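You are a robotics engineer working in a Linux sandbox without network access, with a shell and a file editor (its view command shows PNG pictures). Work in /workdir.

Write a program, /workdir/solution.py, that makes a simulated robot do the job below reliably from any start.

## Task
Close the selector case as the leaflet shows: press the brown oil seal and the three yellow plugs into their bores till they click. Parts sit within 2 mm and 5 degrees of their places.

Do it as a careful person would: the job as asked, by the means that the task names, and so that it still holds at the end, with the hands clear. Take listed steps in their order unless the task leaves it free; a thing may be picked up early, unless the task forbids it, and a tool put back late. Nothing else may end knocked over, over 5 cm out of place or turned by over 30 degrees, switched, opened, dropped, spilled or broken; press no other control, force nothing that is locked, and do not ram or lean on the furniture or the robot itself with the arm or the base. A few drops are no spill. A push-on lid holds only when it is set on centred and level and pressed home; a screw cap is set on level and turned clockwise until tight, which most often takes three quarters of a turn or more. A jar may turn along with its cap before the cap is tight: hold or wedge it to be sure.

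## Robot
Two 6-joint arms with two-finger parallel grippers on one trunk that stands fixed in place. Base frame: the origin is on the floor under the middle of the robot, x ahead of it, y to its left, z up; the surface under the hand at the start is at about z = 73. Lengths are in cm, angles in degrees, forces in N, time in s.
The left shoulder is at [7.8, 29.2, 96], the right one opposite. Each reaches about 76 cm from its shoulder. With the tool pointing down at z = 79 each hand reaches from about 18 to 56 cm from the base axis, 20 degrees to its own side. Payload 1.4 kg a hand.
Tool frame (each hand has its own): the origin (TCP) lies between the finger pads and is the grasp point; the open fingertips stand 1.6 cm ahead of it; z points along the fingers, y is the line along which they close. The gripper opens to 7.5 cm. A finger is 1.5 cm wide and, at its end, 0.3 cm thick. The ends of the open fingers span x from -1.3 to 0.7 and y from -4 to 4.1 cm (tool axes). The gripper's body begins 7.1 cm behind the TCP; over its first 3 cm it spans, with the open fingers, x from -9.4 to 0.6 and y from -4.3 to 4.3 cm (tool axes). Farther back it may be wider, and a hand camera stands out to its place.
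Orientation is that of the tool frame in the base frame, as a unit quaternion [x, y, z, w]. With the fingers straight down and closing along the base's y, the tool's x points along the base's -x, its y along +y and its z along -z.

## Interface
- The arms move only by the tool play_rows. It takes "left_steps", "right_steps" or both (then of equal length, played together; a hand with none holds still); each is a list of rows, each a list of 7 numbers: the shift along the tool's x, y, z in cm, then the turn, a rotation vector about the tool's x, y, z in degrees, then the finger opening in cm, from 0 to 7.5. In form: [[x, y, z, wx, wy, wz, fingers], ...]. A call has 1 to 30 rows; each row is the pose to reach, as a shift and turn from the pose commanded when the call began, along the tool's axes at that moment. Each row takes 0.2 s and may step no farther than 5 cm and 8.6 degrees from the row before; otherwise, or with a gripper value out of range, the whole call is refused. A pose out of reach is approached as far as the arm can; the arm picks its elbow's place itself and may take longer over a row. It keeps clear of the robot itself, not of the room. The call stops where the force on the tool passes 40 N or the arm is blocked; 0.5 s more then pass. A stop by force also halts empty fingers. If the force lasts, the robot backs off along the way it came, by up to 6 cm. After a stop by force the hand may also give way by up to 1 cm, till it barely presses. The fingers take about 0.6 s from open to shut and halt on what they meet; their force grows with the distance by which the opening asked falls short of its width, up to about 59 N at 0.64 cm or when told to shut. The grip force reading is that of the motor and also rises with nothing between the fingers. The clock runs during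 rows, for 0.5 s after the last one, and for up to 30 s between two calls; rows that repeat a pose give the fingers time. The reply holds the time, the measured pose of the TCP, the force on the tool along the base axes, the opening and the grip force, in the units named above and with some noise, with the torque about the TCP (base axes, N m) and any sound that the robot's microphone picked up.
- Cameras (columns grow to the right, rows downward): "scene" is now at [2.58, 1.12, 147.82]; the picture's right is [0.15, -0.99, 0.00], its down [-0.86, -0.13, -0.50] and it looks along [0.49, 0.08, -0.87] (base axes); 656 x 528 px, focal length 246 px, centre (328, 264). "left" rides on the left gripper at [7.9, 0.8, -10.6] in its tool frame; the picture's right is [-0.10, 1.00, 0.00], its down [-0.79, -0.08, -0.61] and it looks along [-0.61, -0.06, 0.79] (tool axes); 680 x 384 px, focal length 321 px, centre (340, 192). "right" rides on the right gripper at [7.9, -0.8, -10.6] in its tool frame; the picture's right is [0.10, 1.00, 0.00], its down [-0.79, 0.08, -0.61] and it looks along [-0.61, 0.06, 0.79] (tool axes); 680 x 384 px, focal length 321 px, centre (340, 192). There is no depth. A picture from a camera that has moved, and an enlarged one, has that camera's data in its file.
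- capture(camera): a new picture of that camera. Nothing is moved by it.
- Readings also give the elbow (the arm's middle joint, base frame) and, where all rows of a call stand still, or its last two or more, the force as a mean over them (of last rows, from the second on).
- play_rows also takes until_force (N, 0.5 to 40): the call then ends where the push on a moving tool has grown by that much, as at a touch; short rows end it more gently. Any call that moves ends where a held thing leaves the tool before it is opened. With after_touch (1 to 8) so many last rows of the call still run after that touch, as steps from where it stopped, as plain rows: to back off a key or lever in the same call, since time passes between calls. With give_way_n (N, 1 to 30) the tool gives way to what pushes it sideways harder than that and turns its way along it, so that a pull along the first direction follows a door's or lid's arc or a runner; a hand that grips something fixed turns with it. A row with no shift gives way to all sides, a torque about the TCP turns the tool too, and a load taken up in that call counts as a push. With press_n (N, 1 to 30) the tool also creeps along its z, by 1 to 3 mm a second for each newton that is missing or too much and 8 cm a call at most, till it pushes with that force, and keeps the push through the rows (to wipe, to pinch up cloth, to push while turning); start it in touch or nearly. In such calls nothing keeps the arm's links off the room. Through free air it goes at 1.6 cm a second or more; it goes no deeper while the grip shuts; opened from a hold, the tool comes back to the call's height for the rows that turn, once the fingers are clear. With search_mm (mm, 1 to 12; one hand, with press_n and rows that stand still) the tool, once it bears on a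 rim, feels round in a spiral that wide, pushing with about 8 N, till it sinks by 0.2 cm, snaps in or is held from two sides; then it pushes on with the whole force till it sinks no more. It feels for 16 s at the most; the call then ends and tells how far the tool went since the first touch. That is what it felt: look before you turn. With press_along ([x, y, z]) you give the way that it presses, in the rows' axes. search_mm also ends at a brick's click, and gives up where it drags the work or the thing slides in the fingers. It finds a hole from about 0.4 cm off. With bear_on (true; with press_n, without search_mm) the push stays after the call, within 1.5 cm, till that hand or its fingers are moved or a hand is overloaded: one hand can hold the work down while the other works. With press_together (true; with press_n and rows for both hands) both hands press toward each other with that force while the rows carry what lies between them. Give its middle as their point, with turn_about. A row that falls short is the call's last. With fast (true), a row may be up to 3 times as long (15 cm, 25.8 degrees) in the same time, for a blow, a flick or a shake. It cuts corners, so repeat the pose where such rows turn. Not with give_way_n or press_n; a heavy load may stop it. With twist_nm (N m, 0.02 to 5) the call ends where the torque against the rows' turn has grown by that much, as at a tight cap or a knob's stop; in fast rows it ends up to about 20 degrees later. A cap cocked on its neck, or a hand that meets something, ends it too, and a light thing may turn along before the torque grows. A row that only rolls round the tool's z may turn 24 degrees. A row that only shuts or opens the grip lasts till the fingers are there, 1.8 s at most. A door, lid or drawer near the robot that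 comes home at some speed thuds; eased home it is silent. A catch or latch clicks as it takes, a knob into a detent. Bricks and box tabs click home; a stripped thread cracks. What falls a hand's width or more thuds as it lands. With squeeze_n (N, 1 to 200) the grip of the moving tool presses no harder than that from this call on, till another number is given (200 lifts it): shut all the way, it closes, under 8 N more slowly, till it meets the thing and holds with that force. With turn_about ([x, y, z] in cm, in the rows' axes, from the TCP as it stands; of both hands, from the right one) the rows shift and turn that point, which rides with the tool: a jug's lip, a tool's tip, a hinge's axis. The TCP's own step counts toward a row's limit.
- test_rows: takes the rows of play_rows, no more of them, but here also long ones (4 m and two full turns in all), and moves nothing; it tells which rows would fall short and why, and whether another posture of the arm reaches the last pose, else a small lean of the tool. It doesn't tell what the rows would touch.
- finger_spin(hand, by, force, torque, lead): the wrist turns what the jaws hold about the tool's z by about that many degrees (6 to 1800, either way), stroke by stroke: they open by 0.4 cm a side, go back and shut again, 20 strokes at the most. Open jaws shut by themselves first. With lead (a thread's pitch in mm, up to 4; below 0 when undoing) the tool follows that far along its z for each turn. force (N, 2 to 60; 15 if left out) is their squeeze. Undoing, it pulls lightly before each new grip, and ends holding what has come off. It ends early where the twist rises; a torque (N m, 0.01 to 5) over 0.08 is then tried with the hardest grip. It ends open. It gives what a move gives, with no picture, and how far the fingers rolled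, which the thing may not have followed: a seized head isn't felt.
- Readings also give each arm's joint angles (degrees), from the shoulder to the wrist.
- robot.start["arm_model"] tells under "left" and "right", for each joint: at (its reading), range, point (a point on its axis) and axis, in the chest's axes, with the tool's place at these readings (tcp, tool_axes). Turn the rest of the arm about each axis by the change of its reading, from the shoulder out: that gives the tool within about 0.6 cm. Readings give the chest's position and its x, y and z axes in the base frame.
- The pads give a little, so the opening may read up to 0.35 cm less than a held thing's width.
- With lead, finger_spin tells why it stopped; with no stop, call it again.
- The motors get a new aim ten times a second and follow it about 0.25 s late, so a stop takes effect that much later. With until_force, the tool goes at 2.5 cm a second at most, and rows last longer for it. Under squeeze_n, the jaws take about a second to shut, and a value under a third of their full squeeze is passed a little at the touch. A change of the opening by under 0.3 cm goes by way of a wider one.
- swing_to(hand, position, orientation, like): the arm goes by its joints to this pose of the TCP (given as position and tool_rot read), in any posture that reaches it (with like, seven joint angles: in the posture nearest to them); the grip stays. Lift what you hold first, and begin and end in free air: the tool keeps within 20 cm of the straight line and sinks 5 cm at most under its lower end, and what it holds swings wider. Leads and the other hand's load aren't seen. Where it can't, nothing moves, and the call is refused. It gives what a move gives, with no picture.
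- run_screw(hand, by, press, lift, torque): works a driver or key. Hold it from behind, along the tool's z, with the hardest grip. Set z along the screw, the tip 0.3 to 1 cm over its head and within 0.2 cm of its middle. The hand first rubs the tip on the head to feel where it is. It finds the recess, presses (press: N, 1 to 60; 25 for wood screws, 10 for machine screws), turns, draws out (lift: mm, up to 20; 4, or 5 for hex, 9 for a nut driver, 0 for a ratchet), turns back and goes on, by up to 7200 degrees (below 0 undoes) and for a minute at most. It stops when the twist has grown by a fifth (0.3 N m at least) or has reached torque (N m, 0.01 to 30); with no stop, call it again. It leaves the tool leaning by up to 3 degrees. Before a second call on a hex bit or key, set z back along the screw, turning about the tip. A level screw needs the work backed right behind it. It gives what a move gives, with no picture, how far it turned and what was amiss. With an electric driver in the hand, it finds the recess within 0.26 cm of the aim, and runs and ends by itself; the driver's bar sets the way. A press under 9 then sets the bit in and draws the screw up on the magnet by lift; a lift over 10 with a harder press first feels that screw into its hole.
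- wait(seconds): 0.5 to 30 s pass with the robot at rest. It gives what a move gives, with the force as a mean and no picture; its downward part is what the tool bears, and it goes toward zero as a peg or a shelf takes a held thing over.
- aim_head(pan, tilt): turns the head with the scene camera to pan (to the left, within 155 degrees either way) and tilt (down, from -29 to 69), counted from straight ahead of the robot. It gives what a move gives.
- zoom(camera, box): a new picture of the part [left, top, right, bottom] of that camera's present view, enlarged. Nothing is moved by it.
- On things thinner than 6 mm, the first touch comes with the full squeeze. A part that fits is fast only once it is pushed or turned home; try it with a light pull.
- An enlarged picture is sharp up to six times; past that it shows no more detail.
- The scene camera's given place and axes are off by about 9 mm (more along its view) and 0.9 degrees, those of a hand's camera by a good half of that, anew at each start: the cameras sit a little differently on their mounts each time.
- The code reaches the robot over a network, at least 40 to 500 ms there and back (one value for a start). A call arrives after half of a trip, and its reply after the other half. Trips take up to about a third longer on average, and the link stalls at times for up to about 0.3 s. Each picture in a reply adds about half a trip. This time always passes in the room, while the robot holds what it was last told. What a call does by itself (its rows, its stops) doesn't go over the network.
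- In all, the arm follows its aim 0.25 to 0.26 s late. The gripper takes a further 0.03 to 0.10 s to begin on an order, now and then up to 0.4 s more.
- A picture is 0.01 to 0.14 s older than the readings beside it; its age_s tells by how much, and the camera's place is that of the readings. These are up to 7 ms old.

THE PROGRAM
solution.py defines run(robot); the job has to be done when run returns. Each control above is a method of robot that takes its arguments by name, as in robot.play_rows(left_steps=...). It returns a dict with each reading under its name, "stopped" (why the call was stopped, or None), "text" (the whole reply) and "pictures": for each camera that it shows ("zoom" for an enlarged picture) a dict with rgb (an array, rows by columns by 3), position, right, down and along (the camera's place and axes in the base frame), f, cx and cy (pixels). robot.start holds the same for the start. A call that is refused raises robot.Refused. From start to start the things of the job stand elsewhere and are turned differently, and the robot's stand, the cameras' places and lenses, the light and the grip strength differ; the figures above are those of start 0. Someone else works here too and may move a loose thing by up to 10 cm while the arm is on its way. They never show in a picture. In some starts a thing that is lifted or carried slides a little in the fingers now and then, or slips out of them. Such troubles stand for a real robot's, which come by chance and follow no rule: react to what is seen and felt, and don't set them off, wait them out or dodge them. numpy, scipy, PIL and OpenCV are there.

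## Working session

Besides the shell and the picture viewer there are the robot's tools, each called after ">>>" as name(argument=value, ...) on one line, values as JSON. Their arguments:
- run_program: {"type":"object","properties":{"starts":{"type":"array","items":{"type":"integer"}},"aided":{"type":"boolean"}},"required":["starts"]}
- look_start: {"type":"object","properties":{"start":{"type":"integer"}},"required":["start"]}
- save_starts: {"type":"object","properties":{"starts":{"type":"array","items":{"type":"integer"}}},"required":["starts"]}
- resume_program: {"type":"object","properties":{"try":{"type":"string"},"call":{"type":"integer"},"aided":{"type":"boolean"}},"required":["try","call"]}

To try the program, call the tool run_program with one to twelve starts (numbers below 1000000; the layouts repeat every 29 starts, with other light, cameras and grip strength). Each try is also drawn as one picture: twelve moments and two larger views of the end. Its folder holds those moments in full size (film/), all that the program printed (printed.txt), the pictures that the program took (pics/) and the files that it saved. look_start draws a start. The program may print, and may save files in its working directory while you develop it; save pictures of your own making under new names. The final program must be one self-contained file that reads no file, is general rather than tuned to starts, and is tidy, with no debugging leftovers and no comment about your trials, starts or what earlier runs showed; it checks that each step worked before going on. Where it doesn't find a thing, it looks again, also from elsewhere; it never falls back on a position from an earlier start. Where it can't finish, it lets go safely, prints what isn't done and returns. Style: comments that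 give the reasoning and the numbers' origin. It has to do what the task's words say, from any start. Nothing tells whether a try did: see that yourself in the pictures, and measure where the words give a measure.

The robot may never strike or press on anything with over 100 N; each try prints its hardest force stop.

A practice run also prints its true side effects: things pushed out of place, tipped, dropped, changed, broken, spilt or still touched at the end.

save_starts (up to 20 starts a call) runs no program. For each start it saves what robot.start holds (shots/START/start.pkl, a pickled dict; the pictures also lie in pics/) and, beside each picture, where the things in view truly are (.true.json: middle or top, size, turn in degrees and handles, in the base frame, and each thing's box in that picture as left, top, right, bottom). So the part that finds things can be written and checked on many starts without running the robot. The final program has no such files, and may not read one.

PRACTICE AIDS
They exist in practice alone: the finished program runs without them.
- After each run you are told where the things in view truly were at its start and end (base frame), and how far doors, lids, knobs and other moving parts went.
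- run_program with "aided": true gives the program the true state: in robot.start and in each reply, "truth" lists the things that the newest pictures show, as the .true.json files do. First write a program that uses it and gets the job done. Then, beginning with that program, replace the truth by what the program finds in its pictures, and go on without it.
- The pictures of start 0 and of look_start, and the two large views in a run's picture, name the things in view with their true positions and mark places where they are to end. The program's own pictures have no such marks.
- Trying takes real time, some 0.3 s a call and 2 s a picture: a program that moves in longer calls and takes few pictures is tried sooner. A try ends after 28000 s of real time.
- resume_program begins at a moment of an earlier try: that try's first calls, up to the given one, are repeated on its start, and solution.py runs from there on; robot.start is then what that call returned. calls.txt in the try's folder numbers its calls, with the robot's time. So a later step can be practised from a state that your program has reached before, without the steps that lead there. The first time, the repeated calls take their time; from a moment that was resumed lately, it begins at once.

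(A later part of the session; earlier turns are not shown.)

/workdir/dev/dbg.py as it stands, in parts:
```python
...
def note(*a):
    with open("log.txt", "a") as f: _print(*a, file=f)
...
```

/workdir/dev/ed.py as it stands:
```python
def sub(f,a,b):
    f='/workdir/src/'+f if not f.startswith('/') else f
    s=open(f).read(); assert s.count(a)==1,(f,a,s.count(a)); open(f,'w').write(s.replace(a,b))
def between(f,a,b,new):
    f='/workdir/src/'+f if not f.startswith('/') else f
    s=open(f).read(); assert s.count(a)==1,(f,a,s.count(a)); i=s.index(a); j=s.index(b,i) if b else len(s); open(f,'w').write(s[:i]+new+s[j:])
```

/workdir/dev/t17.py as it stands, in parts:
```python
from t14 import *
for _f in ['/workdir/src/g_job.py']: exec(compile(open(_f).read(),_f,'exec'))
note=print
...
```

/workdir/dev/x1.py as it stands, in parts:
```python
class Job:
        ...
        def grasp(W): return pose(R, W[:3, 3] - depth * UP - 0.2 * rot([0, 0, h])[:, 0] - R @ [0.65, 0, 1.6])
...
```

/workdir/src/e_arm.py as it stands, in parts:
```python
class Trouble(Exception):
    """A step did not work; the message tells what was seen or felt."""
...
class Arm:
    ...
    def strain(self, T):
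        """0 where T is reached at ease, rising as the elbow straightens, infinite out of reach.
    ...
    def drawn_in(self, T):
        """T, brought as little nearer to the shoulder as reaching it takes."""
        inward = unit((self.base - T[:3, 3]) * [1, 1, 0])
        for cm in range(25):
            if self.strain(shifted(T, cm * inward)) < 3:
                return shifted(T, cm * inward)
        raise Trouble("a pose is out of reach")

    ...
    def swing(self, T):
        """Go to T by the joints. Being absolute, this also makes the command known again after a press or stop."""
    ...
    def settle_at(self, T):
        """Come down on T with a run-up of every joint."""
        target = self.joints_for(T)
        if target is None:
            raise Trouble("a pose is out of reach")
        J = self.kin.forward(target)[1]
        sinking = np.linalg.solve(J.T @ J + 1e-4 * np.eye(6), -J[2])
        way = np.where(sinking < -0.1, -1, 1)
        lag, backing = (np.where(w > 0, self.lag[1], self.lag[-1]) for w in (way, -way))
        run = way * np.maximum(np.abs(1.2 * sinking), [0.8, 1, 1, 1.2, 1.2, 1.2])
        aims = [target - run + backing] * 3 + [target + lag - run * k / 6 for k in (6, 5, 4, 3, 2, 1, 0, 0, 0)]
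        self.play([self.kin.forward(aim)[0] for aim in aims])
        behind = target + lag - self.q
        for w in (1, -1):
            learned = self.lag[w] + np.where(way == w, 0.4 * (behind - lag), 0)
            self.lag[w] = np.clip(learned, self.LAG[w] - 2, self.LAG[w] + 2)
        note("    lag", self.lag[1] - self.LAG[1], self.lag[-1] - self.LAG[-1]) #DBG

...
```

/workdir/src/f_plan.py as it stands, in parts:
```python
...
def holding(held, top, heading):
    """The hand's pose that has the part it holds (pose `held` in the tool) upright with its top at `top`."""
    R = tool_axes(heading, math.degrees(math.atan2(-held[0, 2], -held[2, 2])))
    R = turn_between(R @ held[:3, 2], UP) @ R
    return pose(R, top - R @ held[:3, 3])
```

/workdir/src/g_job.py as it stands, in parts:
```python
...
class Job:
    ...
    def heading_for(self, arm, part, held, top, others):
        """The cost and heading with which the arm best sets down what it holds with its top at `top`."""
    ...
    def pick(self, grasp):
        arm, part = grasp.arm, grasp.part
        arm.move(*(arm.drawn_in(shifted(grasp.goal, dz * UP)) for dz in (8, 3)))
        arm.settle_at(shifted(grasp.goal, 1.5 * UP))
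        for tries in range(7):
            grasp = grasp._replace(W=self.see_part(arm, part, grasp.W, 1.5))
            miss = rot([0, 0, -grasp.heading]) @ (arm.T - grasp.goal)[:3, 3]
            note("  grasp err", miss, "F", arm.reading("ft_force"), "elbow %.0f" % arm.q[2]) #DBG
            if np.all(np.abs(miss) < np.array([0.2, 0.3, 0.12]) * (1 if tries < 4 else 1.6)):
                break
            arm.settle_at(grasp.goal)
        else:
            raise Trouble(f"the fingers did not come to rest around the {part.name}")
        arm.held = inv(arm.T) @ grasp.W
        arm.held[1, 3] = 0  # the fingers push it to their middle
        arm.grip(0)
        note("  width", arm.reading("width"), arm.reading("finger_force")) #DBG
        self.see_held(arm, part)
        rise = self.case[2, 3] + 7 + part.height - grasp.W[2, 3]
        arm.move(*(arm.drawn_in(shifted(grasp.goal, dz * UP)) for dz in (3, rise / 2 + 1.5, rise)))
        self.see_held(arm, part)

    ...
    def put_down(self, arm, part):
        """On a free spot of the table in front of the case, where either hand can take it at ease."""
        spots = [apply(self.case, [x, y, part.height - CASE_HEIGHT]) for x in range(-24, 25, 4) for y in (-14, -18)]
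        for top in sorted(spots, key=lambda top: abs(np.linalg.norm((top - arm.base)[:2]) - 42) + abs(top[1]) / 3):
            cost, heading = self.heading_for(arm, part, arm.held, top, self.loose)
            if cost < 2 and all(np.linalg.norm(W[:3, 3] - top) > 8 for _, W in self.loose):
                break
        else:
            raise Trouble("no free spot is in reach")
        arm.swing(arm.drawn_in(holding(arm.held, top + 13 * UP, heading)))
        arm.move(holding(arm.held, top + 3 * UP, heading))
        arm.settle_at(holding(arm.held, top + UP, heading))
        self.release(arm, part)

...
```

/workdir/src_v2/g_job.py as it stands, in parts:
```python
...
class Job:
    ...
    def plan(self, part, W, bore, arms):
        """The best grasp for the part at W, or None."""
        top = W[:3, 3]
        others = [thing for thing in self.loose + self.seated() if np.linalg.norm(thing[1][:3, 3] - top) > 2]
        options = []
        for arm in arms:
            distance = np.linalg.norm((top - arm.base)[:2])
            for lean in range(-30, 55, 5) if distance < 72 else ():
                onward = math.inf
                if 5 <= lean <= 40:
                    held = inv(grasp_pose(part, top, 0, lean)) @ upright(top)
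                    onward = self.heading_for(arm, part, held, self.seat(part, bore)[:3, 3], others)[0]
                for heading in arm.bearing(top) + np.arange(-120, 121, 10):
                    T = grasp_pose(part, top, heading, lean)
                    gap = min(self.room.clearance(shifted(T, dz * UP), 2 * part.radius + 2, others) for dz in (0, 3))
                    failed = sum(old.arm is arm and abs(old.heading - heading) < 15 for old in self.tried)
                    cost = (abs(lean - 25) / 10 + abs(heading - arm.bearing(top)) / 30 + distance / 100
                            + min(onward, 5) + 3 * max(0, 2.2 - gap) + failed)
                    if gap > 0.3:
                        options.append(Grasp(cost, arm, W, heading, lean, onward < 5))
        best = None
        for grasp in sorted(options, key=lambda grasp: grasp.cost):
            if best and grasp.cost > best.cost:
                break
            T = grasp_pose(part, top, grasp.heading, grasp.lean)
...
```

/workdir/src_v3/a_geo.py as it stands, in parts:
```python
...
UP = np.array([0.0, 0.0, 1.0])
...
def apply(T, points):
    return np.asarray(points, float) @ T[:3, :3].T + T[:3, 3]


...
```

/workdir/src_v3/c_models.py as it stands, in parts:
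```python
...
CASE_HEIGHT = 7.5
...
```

View /workdir/pics/z.png

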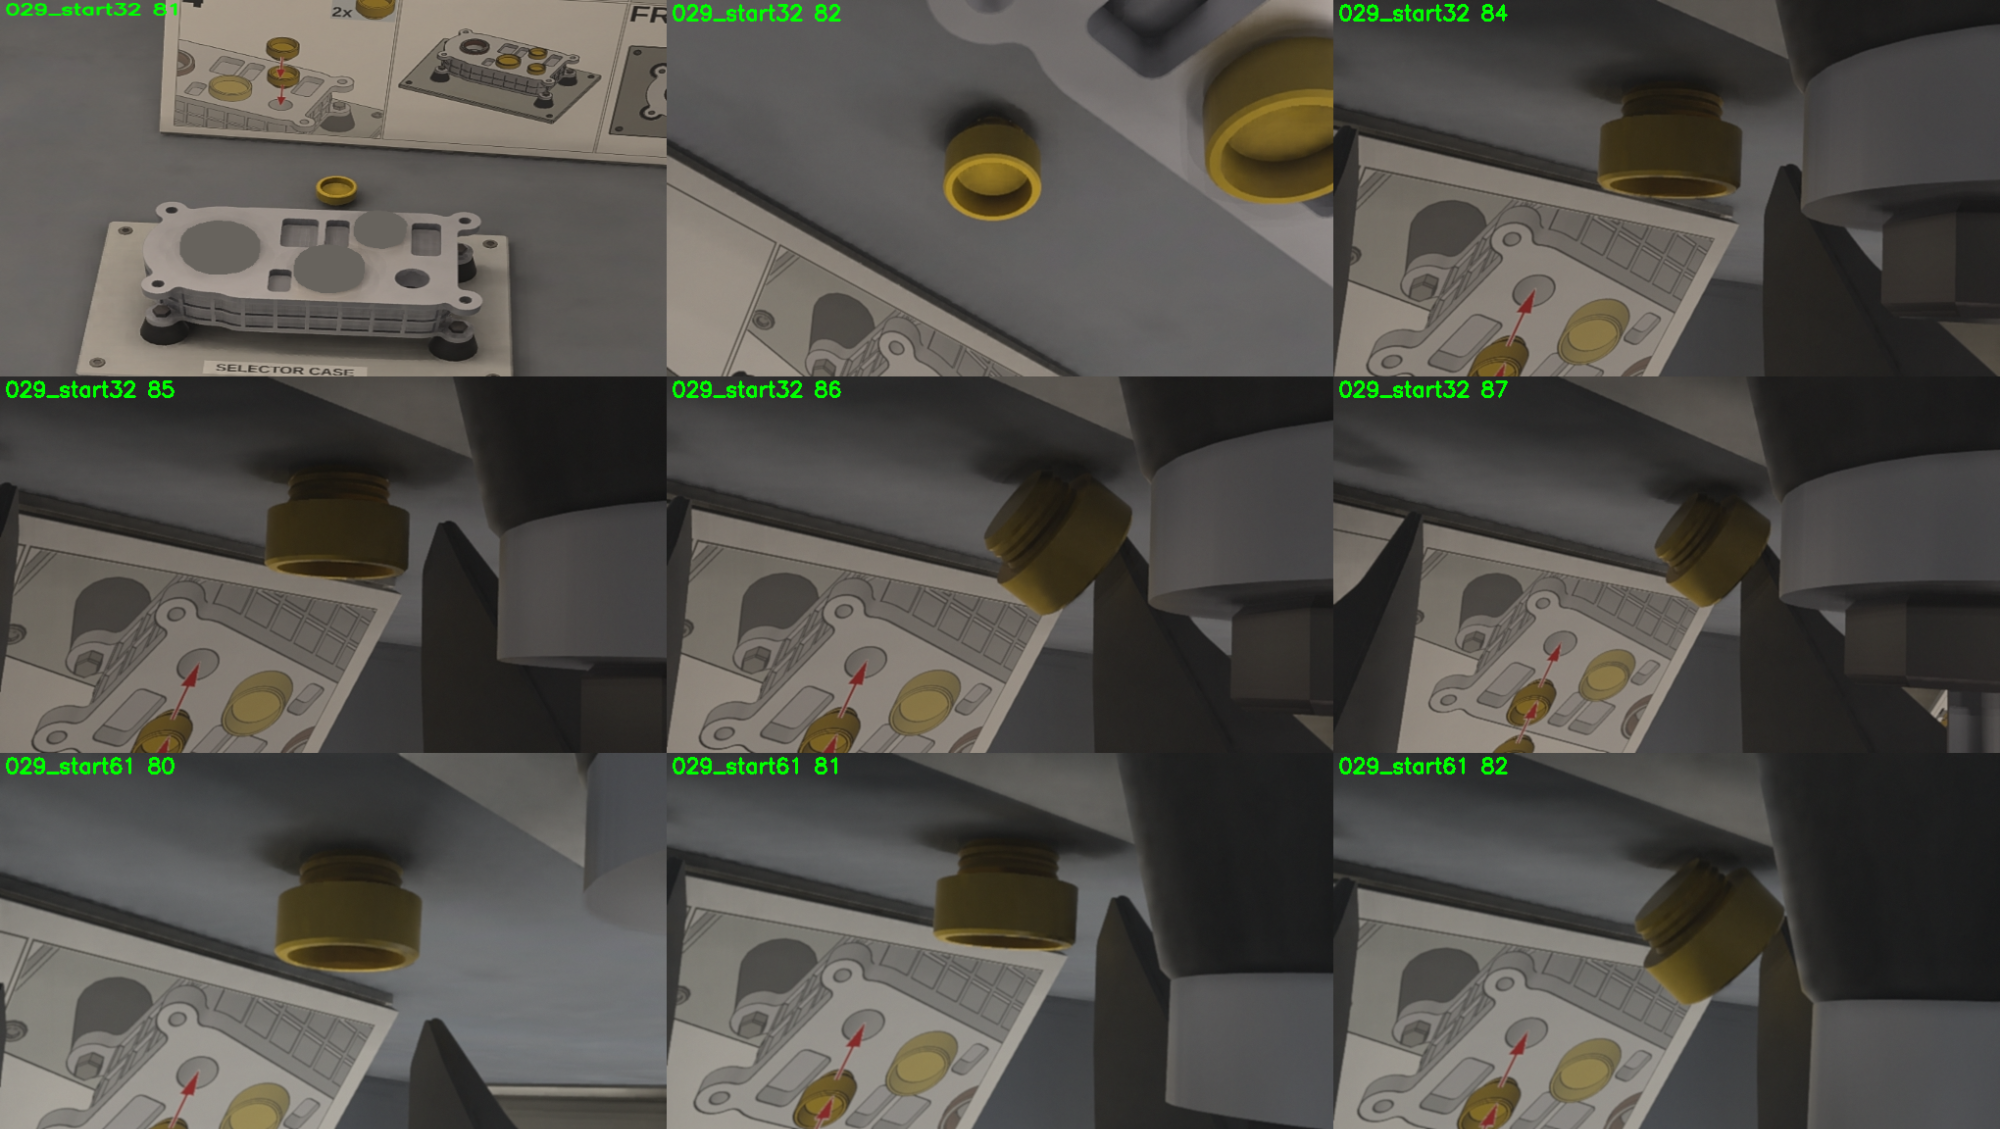

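View /workdir/runs/029_start32/film.png

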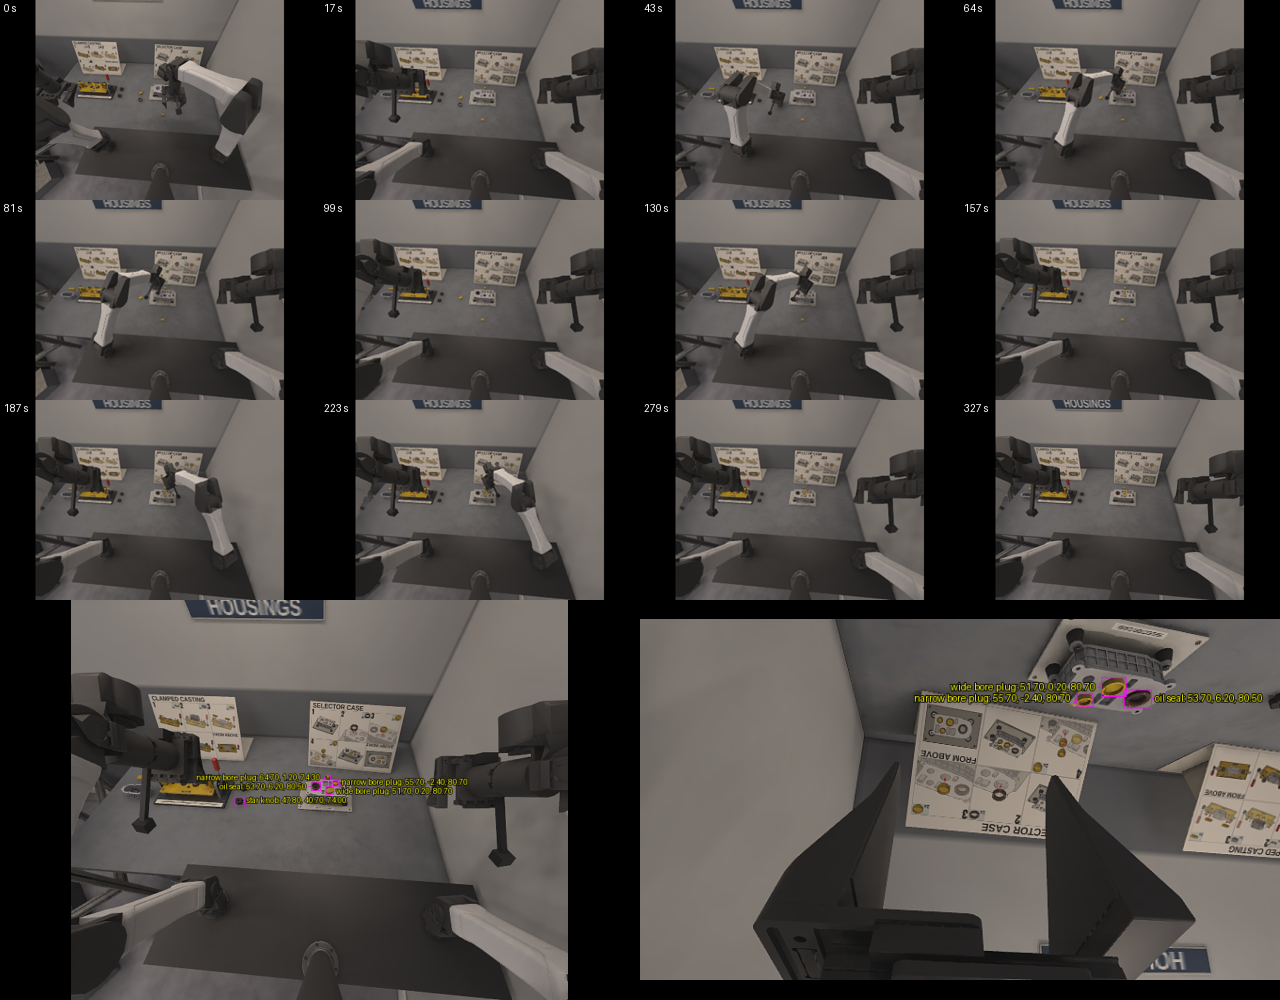

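```bash
cd /workdir; for d in runs/02[569]_start*; do awk -v d=${d##*/} '/^plan/{p=$0; split($0,a," "); on=(a[6]>=38||a[6]<0); first=1} /grasp err/&&on{ if(first){print d, p; first=0}; print "     " $0} /width/&&on{print "     " $0; on=0}' $d/log.txt; done | cut -c1-150
```

```text
025_start1 plan right h 31 lean 46 aside 1.4  cost 12.7 gap 1.4 elbow 48
       grasp err [0.03 0.18 2.26] F [1.9 0.3 3.3] elbow 49
       grasp err [-0.1   0.09  0.05] F [-9.  -3.8  4.1] elbow 48
       width 3.23 54.7
025_start13 plan right h 136 lean 50 aside 0.0  cost 8.0 gap 2.2 elbow 58
       grasp err [0.15 0.08 1.83] F [-0.9  1.   2.6] elbow 86
       grasp err [ 0.16 -0.14  0.42] F [-0.2  1.1  4.4] elbow 86
       grasp err [ 0.1  -0.02  0.26] F [0.7 0.8 2.8] elbow 87
       grasp err [-0.1  -0.01 -0.19] F [-2.1  0.4  3. ] elbow 87
       grasp err [0.18 0.02 0.23] F [1.6 0.6 3.5] elbow 86
       grasp err [-0.12  0.04 -0.05] F [0.3 0.4 3.7] elbow 87
       width 2.36 50.8
025_start13 plan right h 136 lean 50 aside 0.0  cost 8.0 gap 2.2 elbow 58
       grasp err [0.5  0.88 2.39] F [2.  1.1 4.7] elbow 51
       grasp err [ 0.13  0.26 -0.17] F [-1.5 -1.7  2.8] elbow 45
       grasp err [-0.1   0.25 -0.19] F [-0.8 -3.   3.2] elbow 44
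       grasp err [-0.06 -0.    0.1 ] F [-0.6 -2.1  3.9] elbow 43
       width 2.34 50.8
025_start18 plan left h -22 lean 38 aside 0.0 direct cost 4.1 gap 1.8 elbow 54
       grasp err [0.33 0.05 1.44] F [-1.   0.3  3.1] elbow 52
       grasp err [0.1  0.07 0.08] F [1.1 1.5 2.5] elbow 55
       width 3.87 59.1
025_start18 plan left h -3 lean 38 aside 0.0 direct cost 3.6 gap 2.7 elbow 48
       grasp err [0.02 0.34 1.73] F [-1.5  1.   3.4] elbow 50
       grasp err [0.05 0.05 0.17] F [0.2 0.4 2.2] elbow 49
       grasp err [-0.04 -0.06 -0.01] F [0.1 0.3 2.6] elbow 48
       width 2.34 58.4
025_start2 plan right h 47 lean 38 aside 0.0 direct cost 1.7 gap 8.3 elbow 111
       grasp err [0.18 0.01 1.27] F [ 0.6 -0.6  3.9] elbow 113
       grasp err [ 0.04 -0.02 -0.03] F [ 0.8 -0.4  3.6] elbow 114
       width 2.34 53.4
025_start3 plan left h -43 lean 38 aside 0.0 direct cost 6.4 gap 1.4 elbow 63
       grasp err [ 0.24 -0.9   1.96] F [-4.9  1.1  2.1] elbow 65
       grasp err [0.19 0.03 0.27] F [0.2 1.4 3.2] elbow 64
       grasp err [-0.04 -0.08 -0.07] F [-1.   1.1  3.1] elbow 64
       width 3.22 58.3
025_start3 plan right h 37 lean 42 aside 1.9  cost 17.4 gap 0.8 elbow 38
       grasp err [-0.42 -0.5   0.77] F [3.9 1.2 1.4] elbow 36
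       grasp err [-0.12  0.05 -0.29] F [ 0.6 -0.8  1.9] elbow 35
       grasp err [-0.15  0.09  0.05] F [-2.2 -3.1  2.4] elbow 34
       width 2.34 57.9
026_start15 plan left h -5 lean 38 aside 0.0 direct cost 5.1 gap 7.9 elbow 32
       grasp err [-0.22 -0.04  1.79] F [ 0.9 -0.2  3.1] elbow 32
       grasp err [-0.41  0.05 -0.16] F [-0.3  0.9  3.5] elbow 25
       grasp err [-0.83  0.08 -0.73] F [-4.2  1.8  2.3] elbow 22
026_start15 plan left h -5 lean 38 aside 0.0 direct cost 6.1 gap 7.9 elbow 32
       grasp err [ 0.07 -0.02  2.28] F [1.5 1.4 2.6] elbow 29
       grasp err [-0.9   0.03 -0.73] F [-1.3  1.   2.6] elbow 22
026_start15 plan left h 10 lean 46 aside 0.0  cost 6.5 gap 7.8 elbow 55
       grasp err [0.27 0.25 2.13] F [-1.6  1.4  2.7] elbow 53
       grasp err [-0.56  0.13 -0.68] F [-13.5   2.4   3.9] elbow 53
       grasp err [-0.43  0.17 -0.61] F [-14.7   2.4   4. ] elbow 52
       grasp err [-0.03  0.04 -0.1 ] F [-11.7   2.6   4.3] elbow 52
       width 3.22 53.0
026_start30 plan right h 40 lean 42 aside 0.0  cost 13.4 gap 1.4 elbow 35
       grasp err [0.16 0.44 2.03] F [-1.3 -1.2  3.3] elbow 38
       grasp err [-0.25  0.12 -0.32] F [-2.7 -1.2  3.5] elbow 37
       grasp err [0.16 0.   0.17] F [ 2.  -0.4  2.6] elbow 36
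       grasp err [-0.2   0.16 -0.48] F [-2.7 -1.5  2.7] elbow 35
       grasp err [ 0.07 -0.01  0.11] F [ 1.4 -0.2  2.2] elbow 35
       width 3.21 55.0
026_start32 plan right h 36 lean 42 aside 1.9  cost 17.5 gap 0.8 elbow 36
       grasp err [-0.65 -0.22  0.28] F [-8.5 -4.8  2.4] elbow 35
       grasp err [-0.05  0.07 -0.17] F [2.  0.1 1.8] elbow 34
       grasp err [ 0.03 -0.03  0.09] F [-4.9 -2.8  3.2] elbow 35
       width 2.36 57.8
026_start33 plan left h -14 lean 38 aside 0.0 direct cost 1.8 gap 4.7 elbow 58
       grasp err [-0.02  0.05  1.87] F [1.1 0.7 3.4] elbow 60
       grasp err [-0.06  0.05 -0.06] F [0.5 0.9 3.9] elbow 59
       width 3.22 59.9
026_start35 plan left h -19 lean 38 aside 0.0 direct cost 1.7 gap 8.2 elbow 113
       grasp err [-0.29  0.09  1.72] F [0.  0.2 4.4] elbow 107
       grasp err [-0.03 -0.03 -0.06] F [0.4 0.  4.2] elbow 106
       width 3.23 50.2
029_start30 plan right h 19 lean 46 aside 0.0  cost 6.2 gap 2.0 elbow 57
       grasp err [-0.1   0.19  1.9 ] F [0.7 0.2 2.6] elbow 59
       grasp err [-0.1   0.   -0.03] F [-10.3  -3.5   3.9] elbow 57
       width 3.22 54.9
029_start32 plan right h 36 lean 46 aside 1.9  cost 18.8 gap 0.5 elbow 48
       grasp err [ 0.17 -0.36  1.56] F [-0.3 -1.4  3.1] elbow 49
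       grasp err [-0.14  0.1   0.18] F [-1.9 -0.7  3.5] elbow 51
       grasp err [-0.09 -0.07 -0.28] F [-14.7  -7.8   3.7] elbow 50
029_start34 plan right h 22 lean -30 aside 0.0  cost 9.1 gap 2.0 elbow 120
       grasp err [-0.3  -0.07  1.63] F [ 0.5 -0.9  3.7] elbow 122
       grasp err [ 0.04 -0.13 -0.  ] F [-3.4 -2.8  3.1] elbow 122
       width 3.25 50.9
029_start42 plan left h -33 lean -30 aside 0.0  cost 10.9 gap 1.8 elbow 123
       grasp err [ 0.19 -0.04  1.92] F [0.3 1.5 3.7] elbow 86
       grasp err [ 0.15 -0.07  0.34] F [0.9 1.4 4.2] elbow 87
       grasp err [ 0.02 -0.01  0.07] F [1.  0.6 3.2] elbow 86
       width 2.35 51.5
029_start42 plan left h -33 lean -30 aside 0.0  cost 10.9 gap 1.8 elbow 123
       grasp err [-0.19 -0.04  1.41] F [0.6 1.  3.4] elbow 125
       grasp err [0.13 0.04 0.01] F [-4.3  2.8  4.4] elbow 125
       width 2.35 50.9
029_start44 plan left h -5 lean 46 aside 0.0  cost 5.8 gap 7.9 elbow 57
       grasp err [-0.04 -0.02  2.26] F [ 1.3 -0.3  2. ] elbow 57
       grasp err [-0.3   0.02 -0.18] F [-13.9   2.3   3.2] elbow 56
       grasp err [0.26 0.05 0.47] F [-10.    2.3   4.4] elbow 55
       grasp err [-0.17 -0.03 -0.12] F [-12.7   2.4   3.6] elbow 56
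       width 3.22 52.9
029_start47 plan left h -22 lean 38 aside 0.0 direct cost 5.1 gap 1.7 elbow 52
       grasp err [0.57 0.07 1.69] F [0.7 0.1 3.4] elbow 56
       grasp err [-0.13 -0.08 -0.27] F [-2.   1.7  2.9] elbow 58
       grasp err [-0.16 -0.08 -0.19] F [-2.7  1.1  2.3] elbow 58
       grasp err [ 0.21 -0.05  0.21] F [2.  1.4 2.8] elbow 57
       grasp err [-0.04  0.07 -0.1 ] F [-4.2  0.6  2. ] elbow 57
       width 3.88 58.4
029_start47 plan left h -8 lean 38 aside 0.0 direct cost 4.1 gap 2.0 elbow 48
       grasp err [-0.1   0.44  1.16] F [-2.8  1.4  2.8] elbow 49
       grasp err [ 0.1  -0.11  0.36] F [ 0.1 -0.1  2.7] elbow 48
       grasp err [-0.03 -0.01 -0.11] F [-0.8  0.7  3. ] elbow 48
       width 2.36 59.0
029_start59 plan right h 31 lean 50 aside 1.4  cost 13.7 gap 1.1 elbow 58
       grasp err [-0.12  0.44  1.7 ] F [-0.9 -0.9  3. ] elbow 60
       grasp err [-0.21  0.08 -0.08] F [-11.9  -4.1   4. ] elbow 59
       grasp err [-0.12  0.01 -0.19] F [-12.7  -4.4   3.4] elbow 58
       grasp err [0.09 0.03 0.07] F [-8.5 -4.1  3.6] elbow 58
       width 3.22 54.5
029_start61 plan right h 38 lean 46 aside 1.9  cost 18.7 gap 0.5 elbow 49
       grasp err [ 0.21 -0.26  1.6 ] F [-0.1 -0.9  2.9] elbow 49
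       grasp err [-0.28 -0.03 -0.24] F [-12.5  -6.4   3.8] elbow 50
029_start63 plan right h 12 lean -26 aside 0.0  cost 8.4 gap 2.1 elbow 124
       grasp err [-0.28 -0.05  1.44] F [ 0.2 -1.1  3. ] elbow 127
       grasp err [-0.23 -0.04 -0.01] F [ 0.2 -0.3  3. ] elbow 126
       grasp err [-0.04  0.03 -0.1 ] F [ 0.3 -0.7  3.1] elbow 127
       width 3.23 50.7
029_start71 plan left h -29 lean -30 aside 0.0  cost 10.9 gap 1.8 elbow 122
       grasp err [ 0.3  -0.05  2.  ] F [1.  1.  4.5] elbow 86
       grasp err [-0.08  0.04  0.12] F [0.8 0.6 2.7] elbow 87
       width 2.34 51.2
029_start71 plan left h -29 lean -30 aside 0.0  cost 10.9 gap 1.8 elbow 122
       grasp err [-0.3   0.05  1.46] F [1.  0.6 3.5] elbow 124
       grasp err [ 0.12  0.08 -0.09] F [-4.4  2.   2.9] elbow 124
       width 2.3 50.6
029_start76 plan left h -22 lean 38 aside 0.0 direct cost 3.2 gap 2.0 elbow 54
       grasp err [0.48 0.2  1.66] F [-0.2  0.1  3.6] elbow 56
       grasp err [ 0.08 -0.02  0.01] F [-1.7  1.4  2.6] elbow 58
       width 3.87 58.8
029_start76 plan left h -9 lean 38 aside 0.0 direct cost 3.7 gap 2.7 elbow 50
       grasp err [-0.03  0.48  1.55] F [-1.4  1.8  2.8] elbow 50
       grasp err [-0.23 -0.03 -0.22] F [-4.1  2.7  1.9] elbow 49
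       grasp err [ 0.14 -0.05  0.12] F [2.3 0.1 3.2] elbow 48
       width 2.3 59.1
```

```bash
cd /workdir/dev; python - <<'E'
from ed import *
sub('e_arm.py','''        run = way * np.maximum(np.abs(1.2 * sinking), [0.8, 1, 1, 1.2, 1.2, 1.2])
        aims = [target - run + backing] * 3 + [target + lag - run * k / 6 for k in (6, 5, 4, 3, 2, 1, 0, 0, 0)]
''','''        descent = way * np.maximum(way * 1.4 * sinking, 0)
        extra = way * np.maximum([0.8, 1, 1, 1.2, 1.2, 1.2] - np.abs(descent), 0)
        above = target - descent
        aims = [above + backing] * 2 + [above - extra + backing] * 2 + [above + lag - extra * k / 3 for k in (3, 2, 1, 0)]
        aims += [target + lag - descent * k / 6 for k in (5, 4, 3, 2, 1, 0, 0, 0)]
''')
sub('g_job.py','''            if np.all(np.abs(miss) < np.array([0.2, 0.3, 0.12]) * (1 if tries < 4 else 1.6)):
''','''            if np.all(np.abs(miss) < np.array([0.2, 0.3, 0.12 if grasp.direct else 0.2]) * (1 if tries < 4 else 1.6)):
''')
between('g_job.py','        spots = [apply(self.case, [x, y, part.height','        arm.swing(arm.drawn_in(holding(arm.held, top + 13','''        options = []
        for x, y in product(range(-24, 25, 4), (-14, -18, -22)):
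            top = apply(self.case, [x, y, part.height - CASE_HEIGHT])
            cost, heading = self.heading_for(arm, part, arm.held, top, self.loose)
            if heading is not None and all(np.linalg.norm(W[:3, 3] - top) > 8 for _, W in self.loose):
                cost += min(arm.strain(holding(arm.held, top + 10 * UP, heading)), 2)
                cost += abs(np.linalg.norm((top - arm.base)[:2]) - 42) / 6 + abs(top[1]) / 20 + max(0, 32 - top[0])
                options.append((cost, top, heading))
        if not options:
            raise Trouble("no free spot is in reach")
        _, top, heading = min(options, key=lambda option: option[0])
        note("put down", top, heading, _) #DBG
''')
E
sed -n '/def settle_at/,/def look/p' ../src/e_arm.py; cd ..; dev/mk.sh; grep -h -B3 -A3 "out of reach" runs/029_start30/log.txt | cut -c1-200 | head -20
```

```text
    def settle_at(self, T):
        """Come down on T with a run-up of every joint."""
        target = self.joints_for(T)
        if target is None:
            raise Trouble("a pose is out of reach")
        J = self.kin.forward(target)[1]
        sinking = np.linalg.solve(J.T @ J + 1e-4 * np.eye(6), -J[2])
        way = np.where(sinking < -0.1, -1, 1)
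        lag, backing = (np.where(w > 0, self.lag[1], self.lag[-1]) for w in (way, -way))
        descent = way * np.maximum(way * 1.4 * sinking, 0)
        extra = way * np.maximum([0.8, 1, 1, 1.2, 1.2, 1.2] - np.abs(descent), 0)
        above = target - descent
        aims = [above + backing] * 2 + [above - extra + backing] * 2 + [above + lag - extra * k / 3 for k in (3, 2, 1, 0)]
        aims += [target + lag - descent * k / 6 for k in (5, 4, 3, 2, 1, 0, 0, 0)]
        self.play([self.kin.forward(aim)[0] for aim in aims])
        behind = target + lag - self.q
        for w in (1, -1):
            learned = self.lag[w] + np.where(way == w, 0.4 * (behind - lag), 0)
            self.lag[w] = np.clip(learned, self.LAG[w] - 2, self.LAG[w] + 2)
        note("    lag", self.lag[1] - self.LAG[1], self.lag[-1] - self.LAG[-1]) #DBG

    def look(self, at=None, half=None):
    truth wide bore plug [68.1, -13.3, 73.8] 0 [73.0, 74.7]
    truth narrow bore plug [54.0, -24.2, 73.8] 0 [73.0, 74.7]
    truth narrow bore plug [40.5, -7.8, 73.8] 0 [73.0, 74.7]
  !! 94 play_rows None ['right hand out of reach, approached as far as the arm can: row 1 (row 1: the arm is stretched; short by 2.0 cm and 0.0 degrees)']
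  !! 95 play_rows None ['right hand out of reach, approached as far as the arm can: row 1 (row 1: the arm is stretched; short by 1.9 cm and 0.0 degrees)']
scene 44 wide plug 0.96 0.23 [ 68.28 -14.84  74.32] in case [ 9.47 14.47 -5.8 ]
scene 47 narrow plug 0.95 0.17 [ 54.17 -25.92  74.28] in case [20.41  0.36 -5.8 ]
scene 49 narrow plug 0.94 0.16 [40.41 -9.38 74.43] in case [  3.91 -13.17  -5.8 ]
```

>>> run_program(starts=[32,61,90,119,59,88,63,71,44,76,29,31], aided=true)

```text
start 32: the program ran to its end; ended at 381 s after 249 calls; force stops 0; side effects: none; picture: runs/030_start32/film.png
truly, at the start (base frame, cm): oil seal middle [45.1, 21.3, 73.6], turned 138.0 degrees; wide bore plug middle [52.5, 22.1, 73.8], turned -119.0 degrees; narrow bore plug middle [65.4, 0.1, 73.8], turned -4.0 degrees; narrow bore plug middle [32.5, 0.8, 73.8], turned 5.0 degrees; star knob middle [47.8, 40.7, 74.0], turned -90.0 degrees; yellow tilting fixture middle [53.1, 61.8, 79.5], turned to -0.0 degrees (shut 0.0, open 40.0)
truly, at the end (base frame, cm): oil seal middle [53.7, 6.2, 80.5], turned 124.0 degrees; wide bore plug middle [51.7, 0.2, 80.7], turned -142.0 degrees; narrow bore plug middle [51.5, -4.2, 80.6], turned -10.0 degrees; narrow bore plug middle [55.7, -2.4, 80.7], turned -15.0 degrees; star knob middle [47.8, 40.7, 74.0], turned -90.0 degrees
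truly, parts that move: yellow tilting fixture turns from 0 (shut) to 40 (open) degrees: -0 at the start, -0 to -0 on the way, -0 at the end
TROUBLE the right camera does not show the narrow plug where it should be

start 61: the program ran to its end; ended at 434 s after 242 calls; force stops 0; side effects: none; picture: runs/030_start61/film.png
truly, at the start (base frame, cm): oil seal middle [45.1, 21.3, 73.6], turned 138.0 degrees; wide bore plug middle [52.5, 22.1, 73.8], turned -119.0 degrees; narrow bore plug middle [65.4, 0.1, 73.8], turned -4.0 degrees; narrow bore plug middle [32.5, 0.8, 73.8], turned 5.0 degrees; star knob middle [47.8, 40.7, 74.0], turned -90.0 degrees; star knob middle [55.3, 40.7, 74.0], turned -90.0 degrees
truly, at the end (base frame, cm): oil seal middle [53.7, 6.2, 80.5], turned 125.0 degrees; wide bore plug middle [51.7, 0.2, 80.7], turned -144.0 degrees; narrow bore plug middle [51.5, -4.2, 80.7], turned -7.0 degrees; narrow bore plug middle [55.7, -2.4, 80.7], turned -16.0 degrees; star knob middle [47.8, 40.7, 74.0], turned -90.0 degrees; star knob middle [55.3, 40.7, 74.0], turned -90.0 degrees
truly, parts that move: yellow tilting fixture turns from 0 (shut) to 40 (open) degrees: -0 at the start, -0 to -0 on the way, -0 at the end

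start 90: the program ran to its end; ended at 447 s after 277 calls; force stops 0; side effects: none; picture: runs/030_start90/film.png
truly, at the start (base frame, cm): oil seal middle [45.1, 21.3, 73.6], turned 138.0 degrees; wide bore plug middle [52.5, 22.1, 73.8], turned -119.0 degrees; narrow bore plug middle [65.4, 0.1, 73.8], turned -4.0 degrees; narrow bore plug middle [32.5, 0.8, 73.8], turned 5.0 degrees; star knob middle [47.8, 40.7, 74.0], turned -90.0 degrees; yellow tilting fixture middle [53.1, 61.8, 79.5], turned to -0.0 degrees (shut 0.0, open 40.0); star knob middle [55.3, 40.7, 74.0], turned -90.0 degrees
truly, at the end (base frame, cm): oil seal middle [53.7, 6.2, 80.5], turned 124.0 degrees; wide bore plug middle [51.7, 0.2, 80.7], turned -143.0 degrees; narrow bore plug middle [51.5, -4.2, 80.6], turned -5.0 degrees; narrow bore plug middle [55.7, -2.4, 80.6], turned -13.0 degrees; star knob middle [47.8, 40.7, 74.0], turned -90.0 degrees
truly, parts that move: yellow tilting fixture turns from 0 (shut) to 40 (open) degrees: -0 at the start, -0 to -0 on the way, -0 at the end
TROUBLE the right camera does not show the narrow plug where it should be

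start 119: the program ran to its end; ended at 431 s after 235 calls; force stops 0; side effects: none; picture: runs/030_start119/film.png
truly, at the start (base frame, cm): oil seal middle [45.1, 21.3, 73.6], turned 138.0 degrees; wide bore plug middle [52.5, 22.1, 73.8], turned -119.0 degrees; narrow bore plug middle [65.4, 0.1, 73.8], turned -4.0 degrees; narrow bore plug middle [32.5, 0.8, 73.8], turned 5.0 degrees; star knob middle [47.8, 40.7, 74.0], turned -90.0 degrees; star knob middle [55.3, 40.7, 74.0], turned -90.0 degrees
truly, at the end (base frame, cm): oil seal middle [53.7, 6.2, 80.5], turned 124.0 degrees; wide bore plug middle [51.7, 0.2, 80.7], turned -143.0 degrees; narrow bore plug middle [51.5, -4.2, 80.7], turned -11.0 degrees; narrow bore plug middle [55.7, -2.4, 80.6], turned -16.0 degrees; star knob middle [47.8, 40.7, 74.0], turned -90.0 degrees
truly, parts that move: yellow tilting fixture turns from 0 (shut) to 40 (open) degrees: -0 at the start, -0 to -0 on the way, -0 at the end

start 59: the program ran to its end; ended at 355 s after 237 calls; force stops 0; side effects: none; picture: runs/030_start59/film.png
truly, at the start (base frame, cm): oil seal middle [44.2, 15.7, 73.6], turned 75.0 degrees; wide bore plug middle [66.6, -7.2, 73.8], turned -41.0 degrees; narrow bore plug middle [54.0, -24.2, 73.8], turned 87.0 degrees; narrow bore plug middle [40.5, -7.8, 73.8], turned 117.0 degrees; star knob middle [47.8, 35.7, 74.0], turned -90.0 degrees; star knob middle [55.3, 35.7, 74.0], turned -90.0 degrees
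truly, at the end (base frame, cm): oil seal middle [53.7, 1.2, 80.5], turned 65.0 degrees; wide bore plug middle [51.7, -4.8, 80.7], turned -45.0 degrees; narrow bore plug middle [51.5, -9.2, 80.6], turned 104.0 degrees; narrow bore plug middle [55.7, -7.4, 80.6], turned 109.0 degrees; star knob middle [47.8, 35.7, 74.0], turned -90.0 degrees
truly, parts that move: yellow tilting fixture turns from 0 (shut) to 40 (open) degrees: -0 at the start, -0 to -0 on the way, -0 at the end

start 88: the program ran to its end; ended at 357 s after 237 calls; force stops 0; side effects: none; picture: runs/030_start88/film.png
truly, at the start (base frame, cm): oil seal middle [44.2, 15.7, 73.6], turned 75.0 degrees; wide bore plug middle [66.6, -7.2, 73.8], turned -41.0 degrees; narrow bore plug middle [54.0, -24.2, 73.8], turned 87.0 degrees; narrow bore plug middle [40.5, -7.8, 73.8], turned 117.0 degrees; star knob middle [47.8, 35.7, 74.0], turned -90.0 degrees
truly, at the end (base frame, cm): oil seal middle [53.7, 1.2, 80.5], turned 64.0 degrees; wide bore plug middle [51.7, -4.8, 80.7], turned -48.0 degrees; narrow bore plug middle [51.5, -9.2, 80.6], turned 32.0 degrees; narrow bore plug middle [55.7, -7.4, 80.6], turned 108.0 degrees; star knob middle [47.8, 35.7, 74.0], turned -90.0 degrees; star knob middle [55.3, 35.7, 74.0], turned -90.0 degrees
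TROUBLE the right camera does not show the narrow plug where it should be

start 63: the program ran to its end; ended at 383 s after 221 calls; force stops 0; side effects: none; picture: runs/030_start63/film.png
truly, at the start (base frame, cm): oil seal middle [35.5, -15.7, 73.6], turned -157.0 degrees; wide bore plug middle [23.5, -26.9, 73.8], turned -27.0 degrees; narrow bore plug middle [44.4, -46.6, 73.8], turned -78.0 degrees; narrow bore plug middle [55.9, -38.4, 73.8], turned -32.0 degrees; star knob middle [62.6, -5.0, 74.0], turned -135.0 degrees
truly, at the end (base frame, cm): oil seal middle [42.4, -33.6, 80.5], turned 172.0 degrees; wide bore plug middle [36.7, -36.4, 80.7], turned 45.0 degrees; narrow bore plug middle [33.5, -39.4, 80.6], turned -73.0 degrees; narrow bore plug middle [37.7, -41.1, 80.6], turned -41.0 degrees
TROUBLE the right camera does not show the wide plug where it should be

start 71: the program ran to its end; ended at 368 s after 217 calls; force stops 0; side effects: none; picture: runs/030_start71/film.png
truly, at the start (base frame, cm): oil seal middle [45.0, 25.5, 73.6], turned 90.0 degrees; wide bore plug middle [39.2, 50.2, 73.8], turned -154.0 degrees; narrow bore plug middle [21.6, 26.6, 73.8], turned 109.0 degrees; narrow bore plug middle [56.5, 26.8, 73.8], turned -155.0 degrees; leaflet middle [57.0, 55.1, 86.3], turned -42.0 degrees
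truly, at the end (base frame, cm): oil seal middle [33.6, 42.4, 80.5], turned 131.0 degrees; wide bore plug middle [36.4, 36.7, 80.7], turned -165.0 degrees; narrow bore plug middle [39.4, 33.4, 80.6], turned 166.0 degrees; narrow bore plug middle [41.1, 37.7, 80.6], turned -144.0 degrees

start 44: the program ran to its end; ended at 370 s after 241 calls; force stops 0; side effects: none; picture: runs/030_start44/film.png
truly, at the start (base frame, cm): oil seal middle [44.7, 19.5, 73.6], turned -33.0 degrees; wide bore plug middle [69.9, 23.9, 73.8], turned 153.0 degrees; narrow bore plug middle [45.2, -18.6, 73.8], turned 20.0 degrees; narrow bore plug middle [36.3, -2.2, 73.8], turned 10.0 degrees; star knob middle [47.8, 35.7, 74.0], turned -90.0 degrees; star knob middle [55.3, 35.7, 74.0], turned -90.0 degrees
truly, at the end (base frame, cm): oil seal middle [53.7, 1.2, 80.5], turned -50.0 degrees; wide bore plug middle [51.7, -4.8, 80.7], turned 107.0 degrees; narrow bore plug middle [51.5, -9.2, 80.6], turned -2.0 degrees; narrow bore plug middle [55.7, -7.4, 80.6], turned -8.0 degrees; star knob middle [47.8, 35.7, 74.0], turned -90.0 degrees
truly, parts that move: yellow tilting fixture turns from 0 (shut) to 40 (open) degrees: -0 at the start, -0 to -0 on the way, -0 at the end

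start 76: the program ran to its end; ended at 330 s after 194 calls; force stops 0; side effects: none; picture: runs/030_start76/film.png
truly, at the start (base frame, cm): oil seal middle [67.2, 26.9, 73.6], turned 9.0 degrees; wide bore plug middle [41.2, 15.6, 73.8], turned 156.0 degrees; narrow bore plug middle [51.6, 5.8, 73.8], turned -68.0 degrees; narrow bore plug middle [66.0, 9.6, 73.8], turned 59.0 degrees; star knob middle [19.1, 48.4, 74.0], turned -45.0 degrees; star knob middle [24.4, 53.7, 74.0], turned -45.0 degrees
truly, at the end (base frame, cm): oil seal middle [47.7, 28.2, 80.5], turned 30.0 degrees; wide bore plug middle [50.5, 22.6, 80.7], turned 169.0 degrees; narrow bore plug middle [55.2, 23.6, 80.6], turned -47.0 degrees; narrow bore plug middle [53.5, 19.3, 80.6], turned 56.0 degrees; star knob middle [19.1, 48.4, 74.0], turned -45.0 degrees; star knob middle [24.4, 53.7, 74.0], turned -45.0 degrees

start 29: the program ran to its end; ended at 357 s after 200 calls; force stops 0; side effects: none; picture: runs/030_start29/film.png
truly, at the start (base frame, cm): oil seal middle [33.4, 7.9, 73.6], turned 95.0 degrees; wide bore plug middle [50.1, 20.4, 73.8], turned 8.0 degrees; narrow bore plug middle [51.4, -16.9, 73.8], turned 69.0 degrees; narrow bore plug middle [37.3, -1.7, 73.8], turned -67.0 degrees; star knob middle [47.8, 40.7, 74.0], turned -90.0 degrees; star knob middle [55.3, 40.7, 74.0], turned -90.0 degrees
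truly, at the end (base frame, cm): oil seal middle [53.7, 6.2, 80.5], turned 108.0 degrees; wide bore plug middle [51.7, 0.2, 80.7], turned -14.0 degrees; narrow bore plug middle [51.5, -4.2, 80.6], turned 83.0 degrees; narrow bore plug middle [55.7, -2.4, 80.6], turned -80.0 degrees; star knob middle [47.8, 40.7, 74.0], turned -90.0 degrees
truly, parts that move: yellow tilting fixture turns from 0 (shut) to 40 (open) degrees: -0 at the start, -0 to -0 on the way, -0 at the end

start 31: the program ran to its end; ended at 395 s after 210 calls; force stops 0; side effects: none; picture: runs/030_start31/film.png
truly, at the start (base frame, cm): oil seal middle [50.6, 20.9, 73.6], turned -10.0 degrees; wide bore plug middle [45.1, 0.6, 73.8], turned 1.0 degrees; narrow bore plug middle [46.7, 13.5, 73.8], turned -176.0 degrees; narrow bore plug middle [40.2, 4.4, 73.8], turned -108.0 degrees; star knob middle [52.8, 40.7, 74.0], turned -90.0 degrees; star knob middle [60.3, 40.7, 74.0], turned -90.0 degrees
truly, at the end (base frame, cm): oil seal middle [58.7, 6.2, 80.5], turned -22.0 degrees; wide bore plug middle [56.7, 0.2, 80.7], turned 13.0 degrees; narrow bore plug middle [56.5, -4.2, 80.6], turned 173.0 degrees; narrow bore plug middle [60.7, -2.4, 80.6], turned -127.0 degrees; star knob middle [52.8, 40.7, 74.0], turned -90.0 degrees
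truly, parts that move: yellow tilting fixture turns from 0 (shut) to 40 (open) degrees: -0 at the start, -0 to -0 on the way, -0 at the end
```

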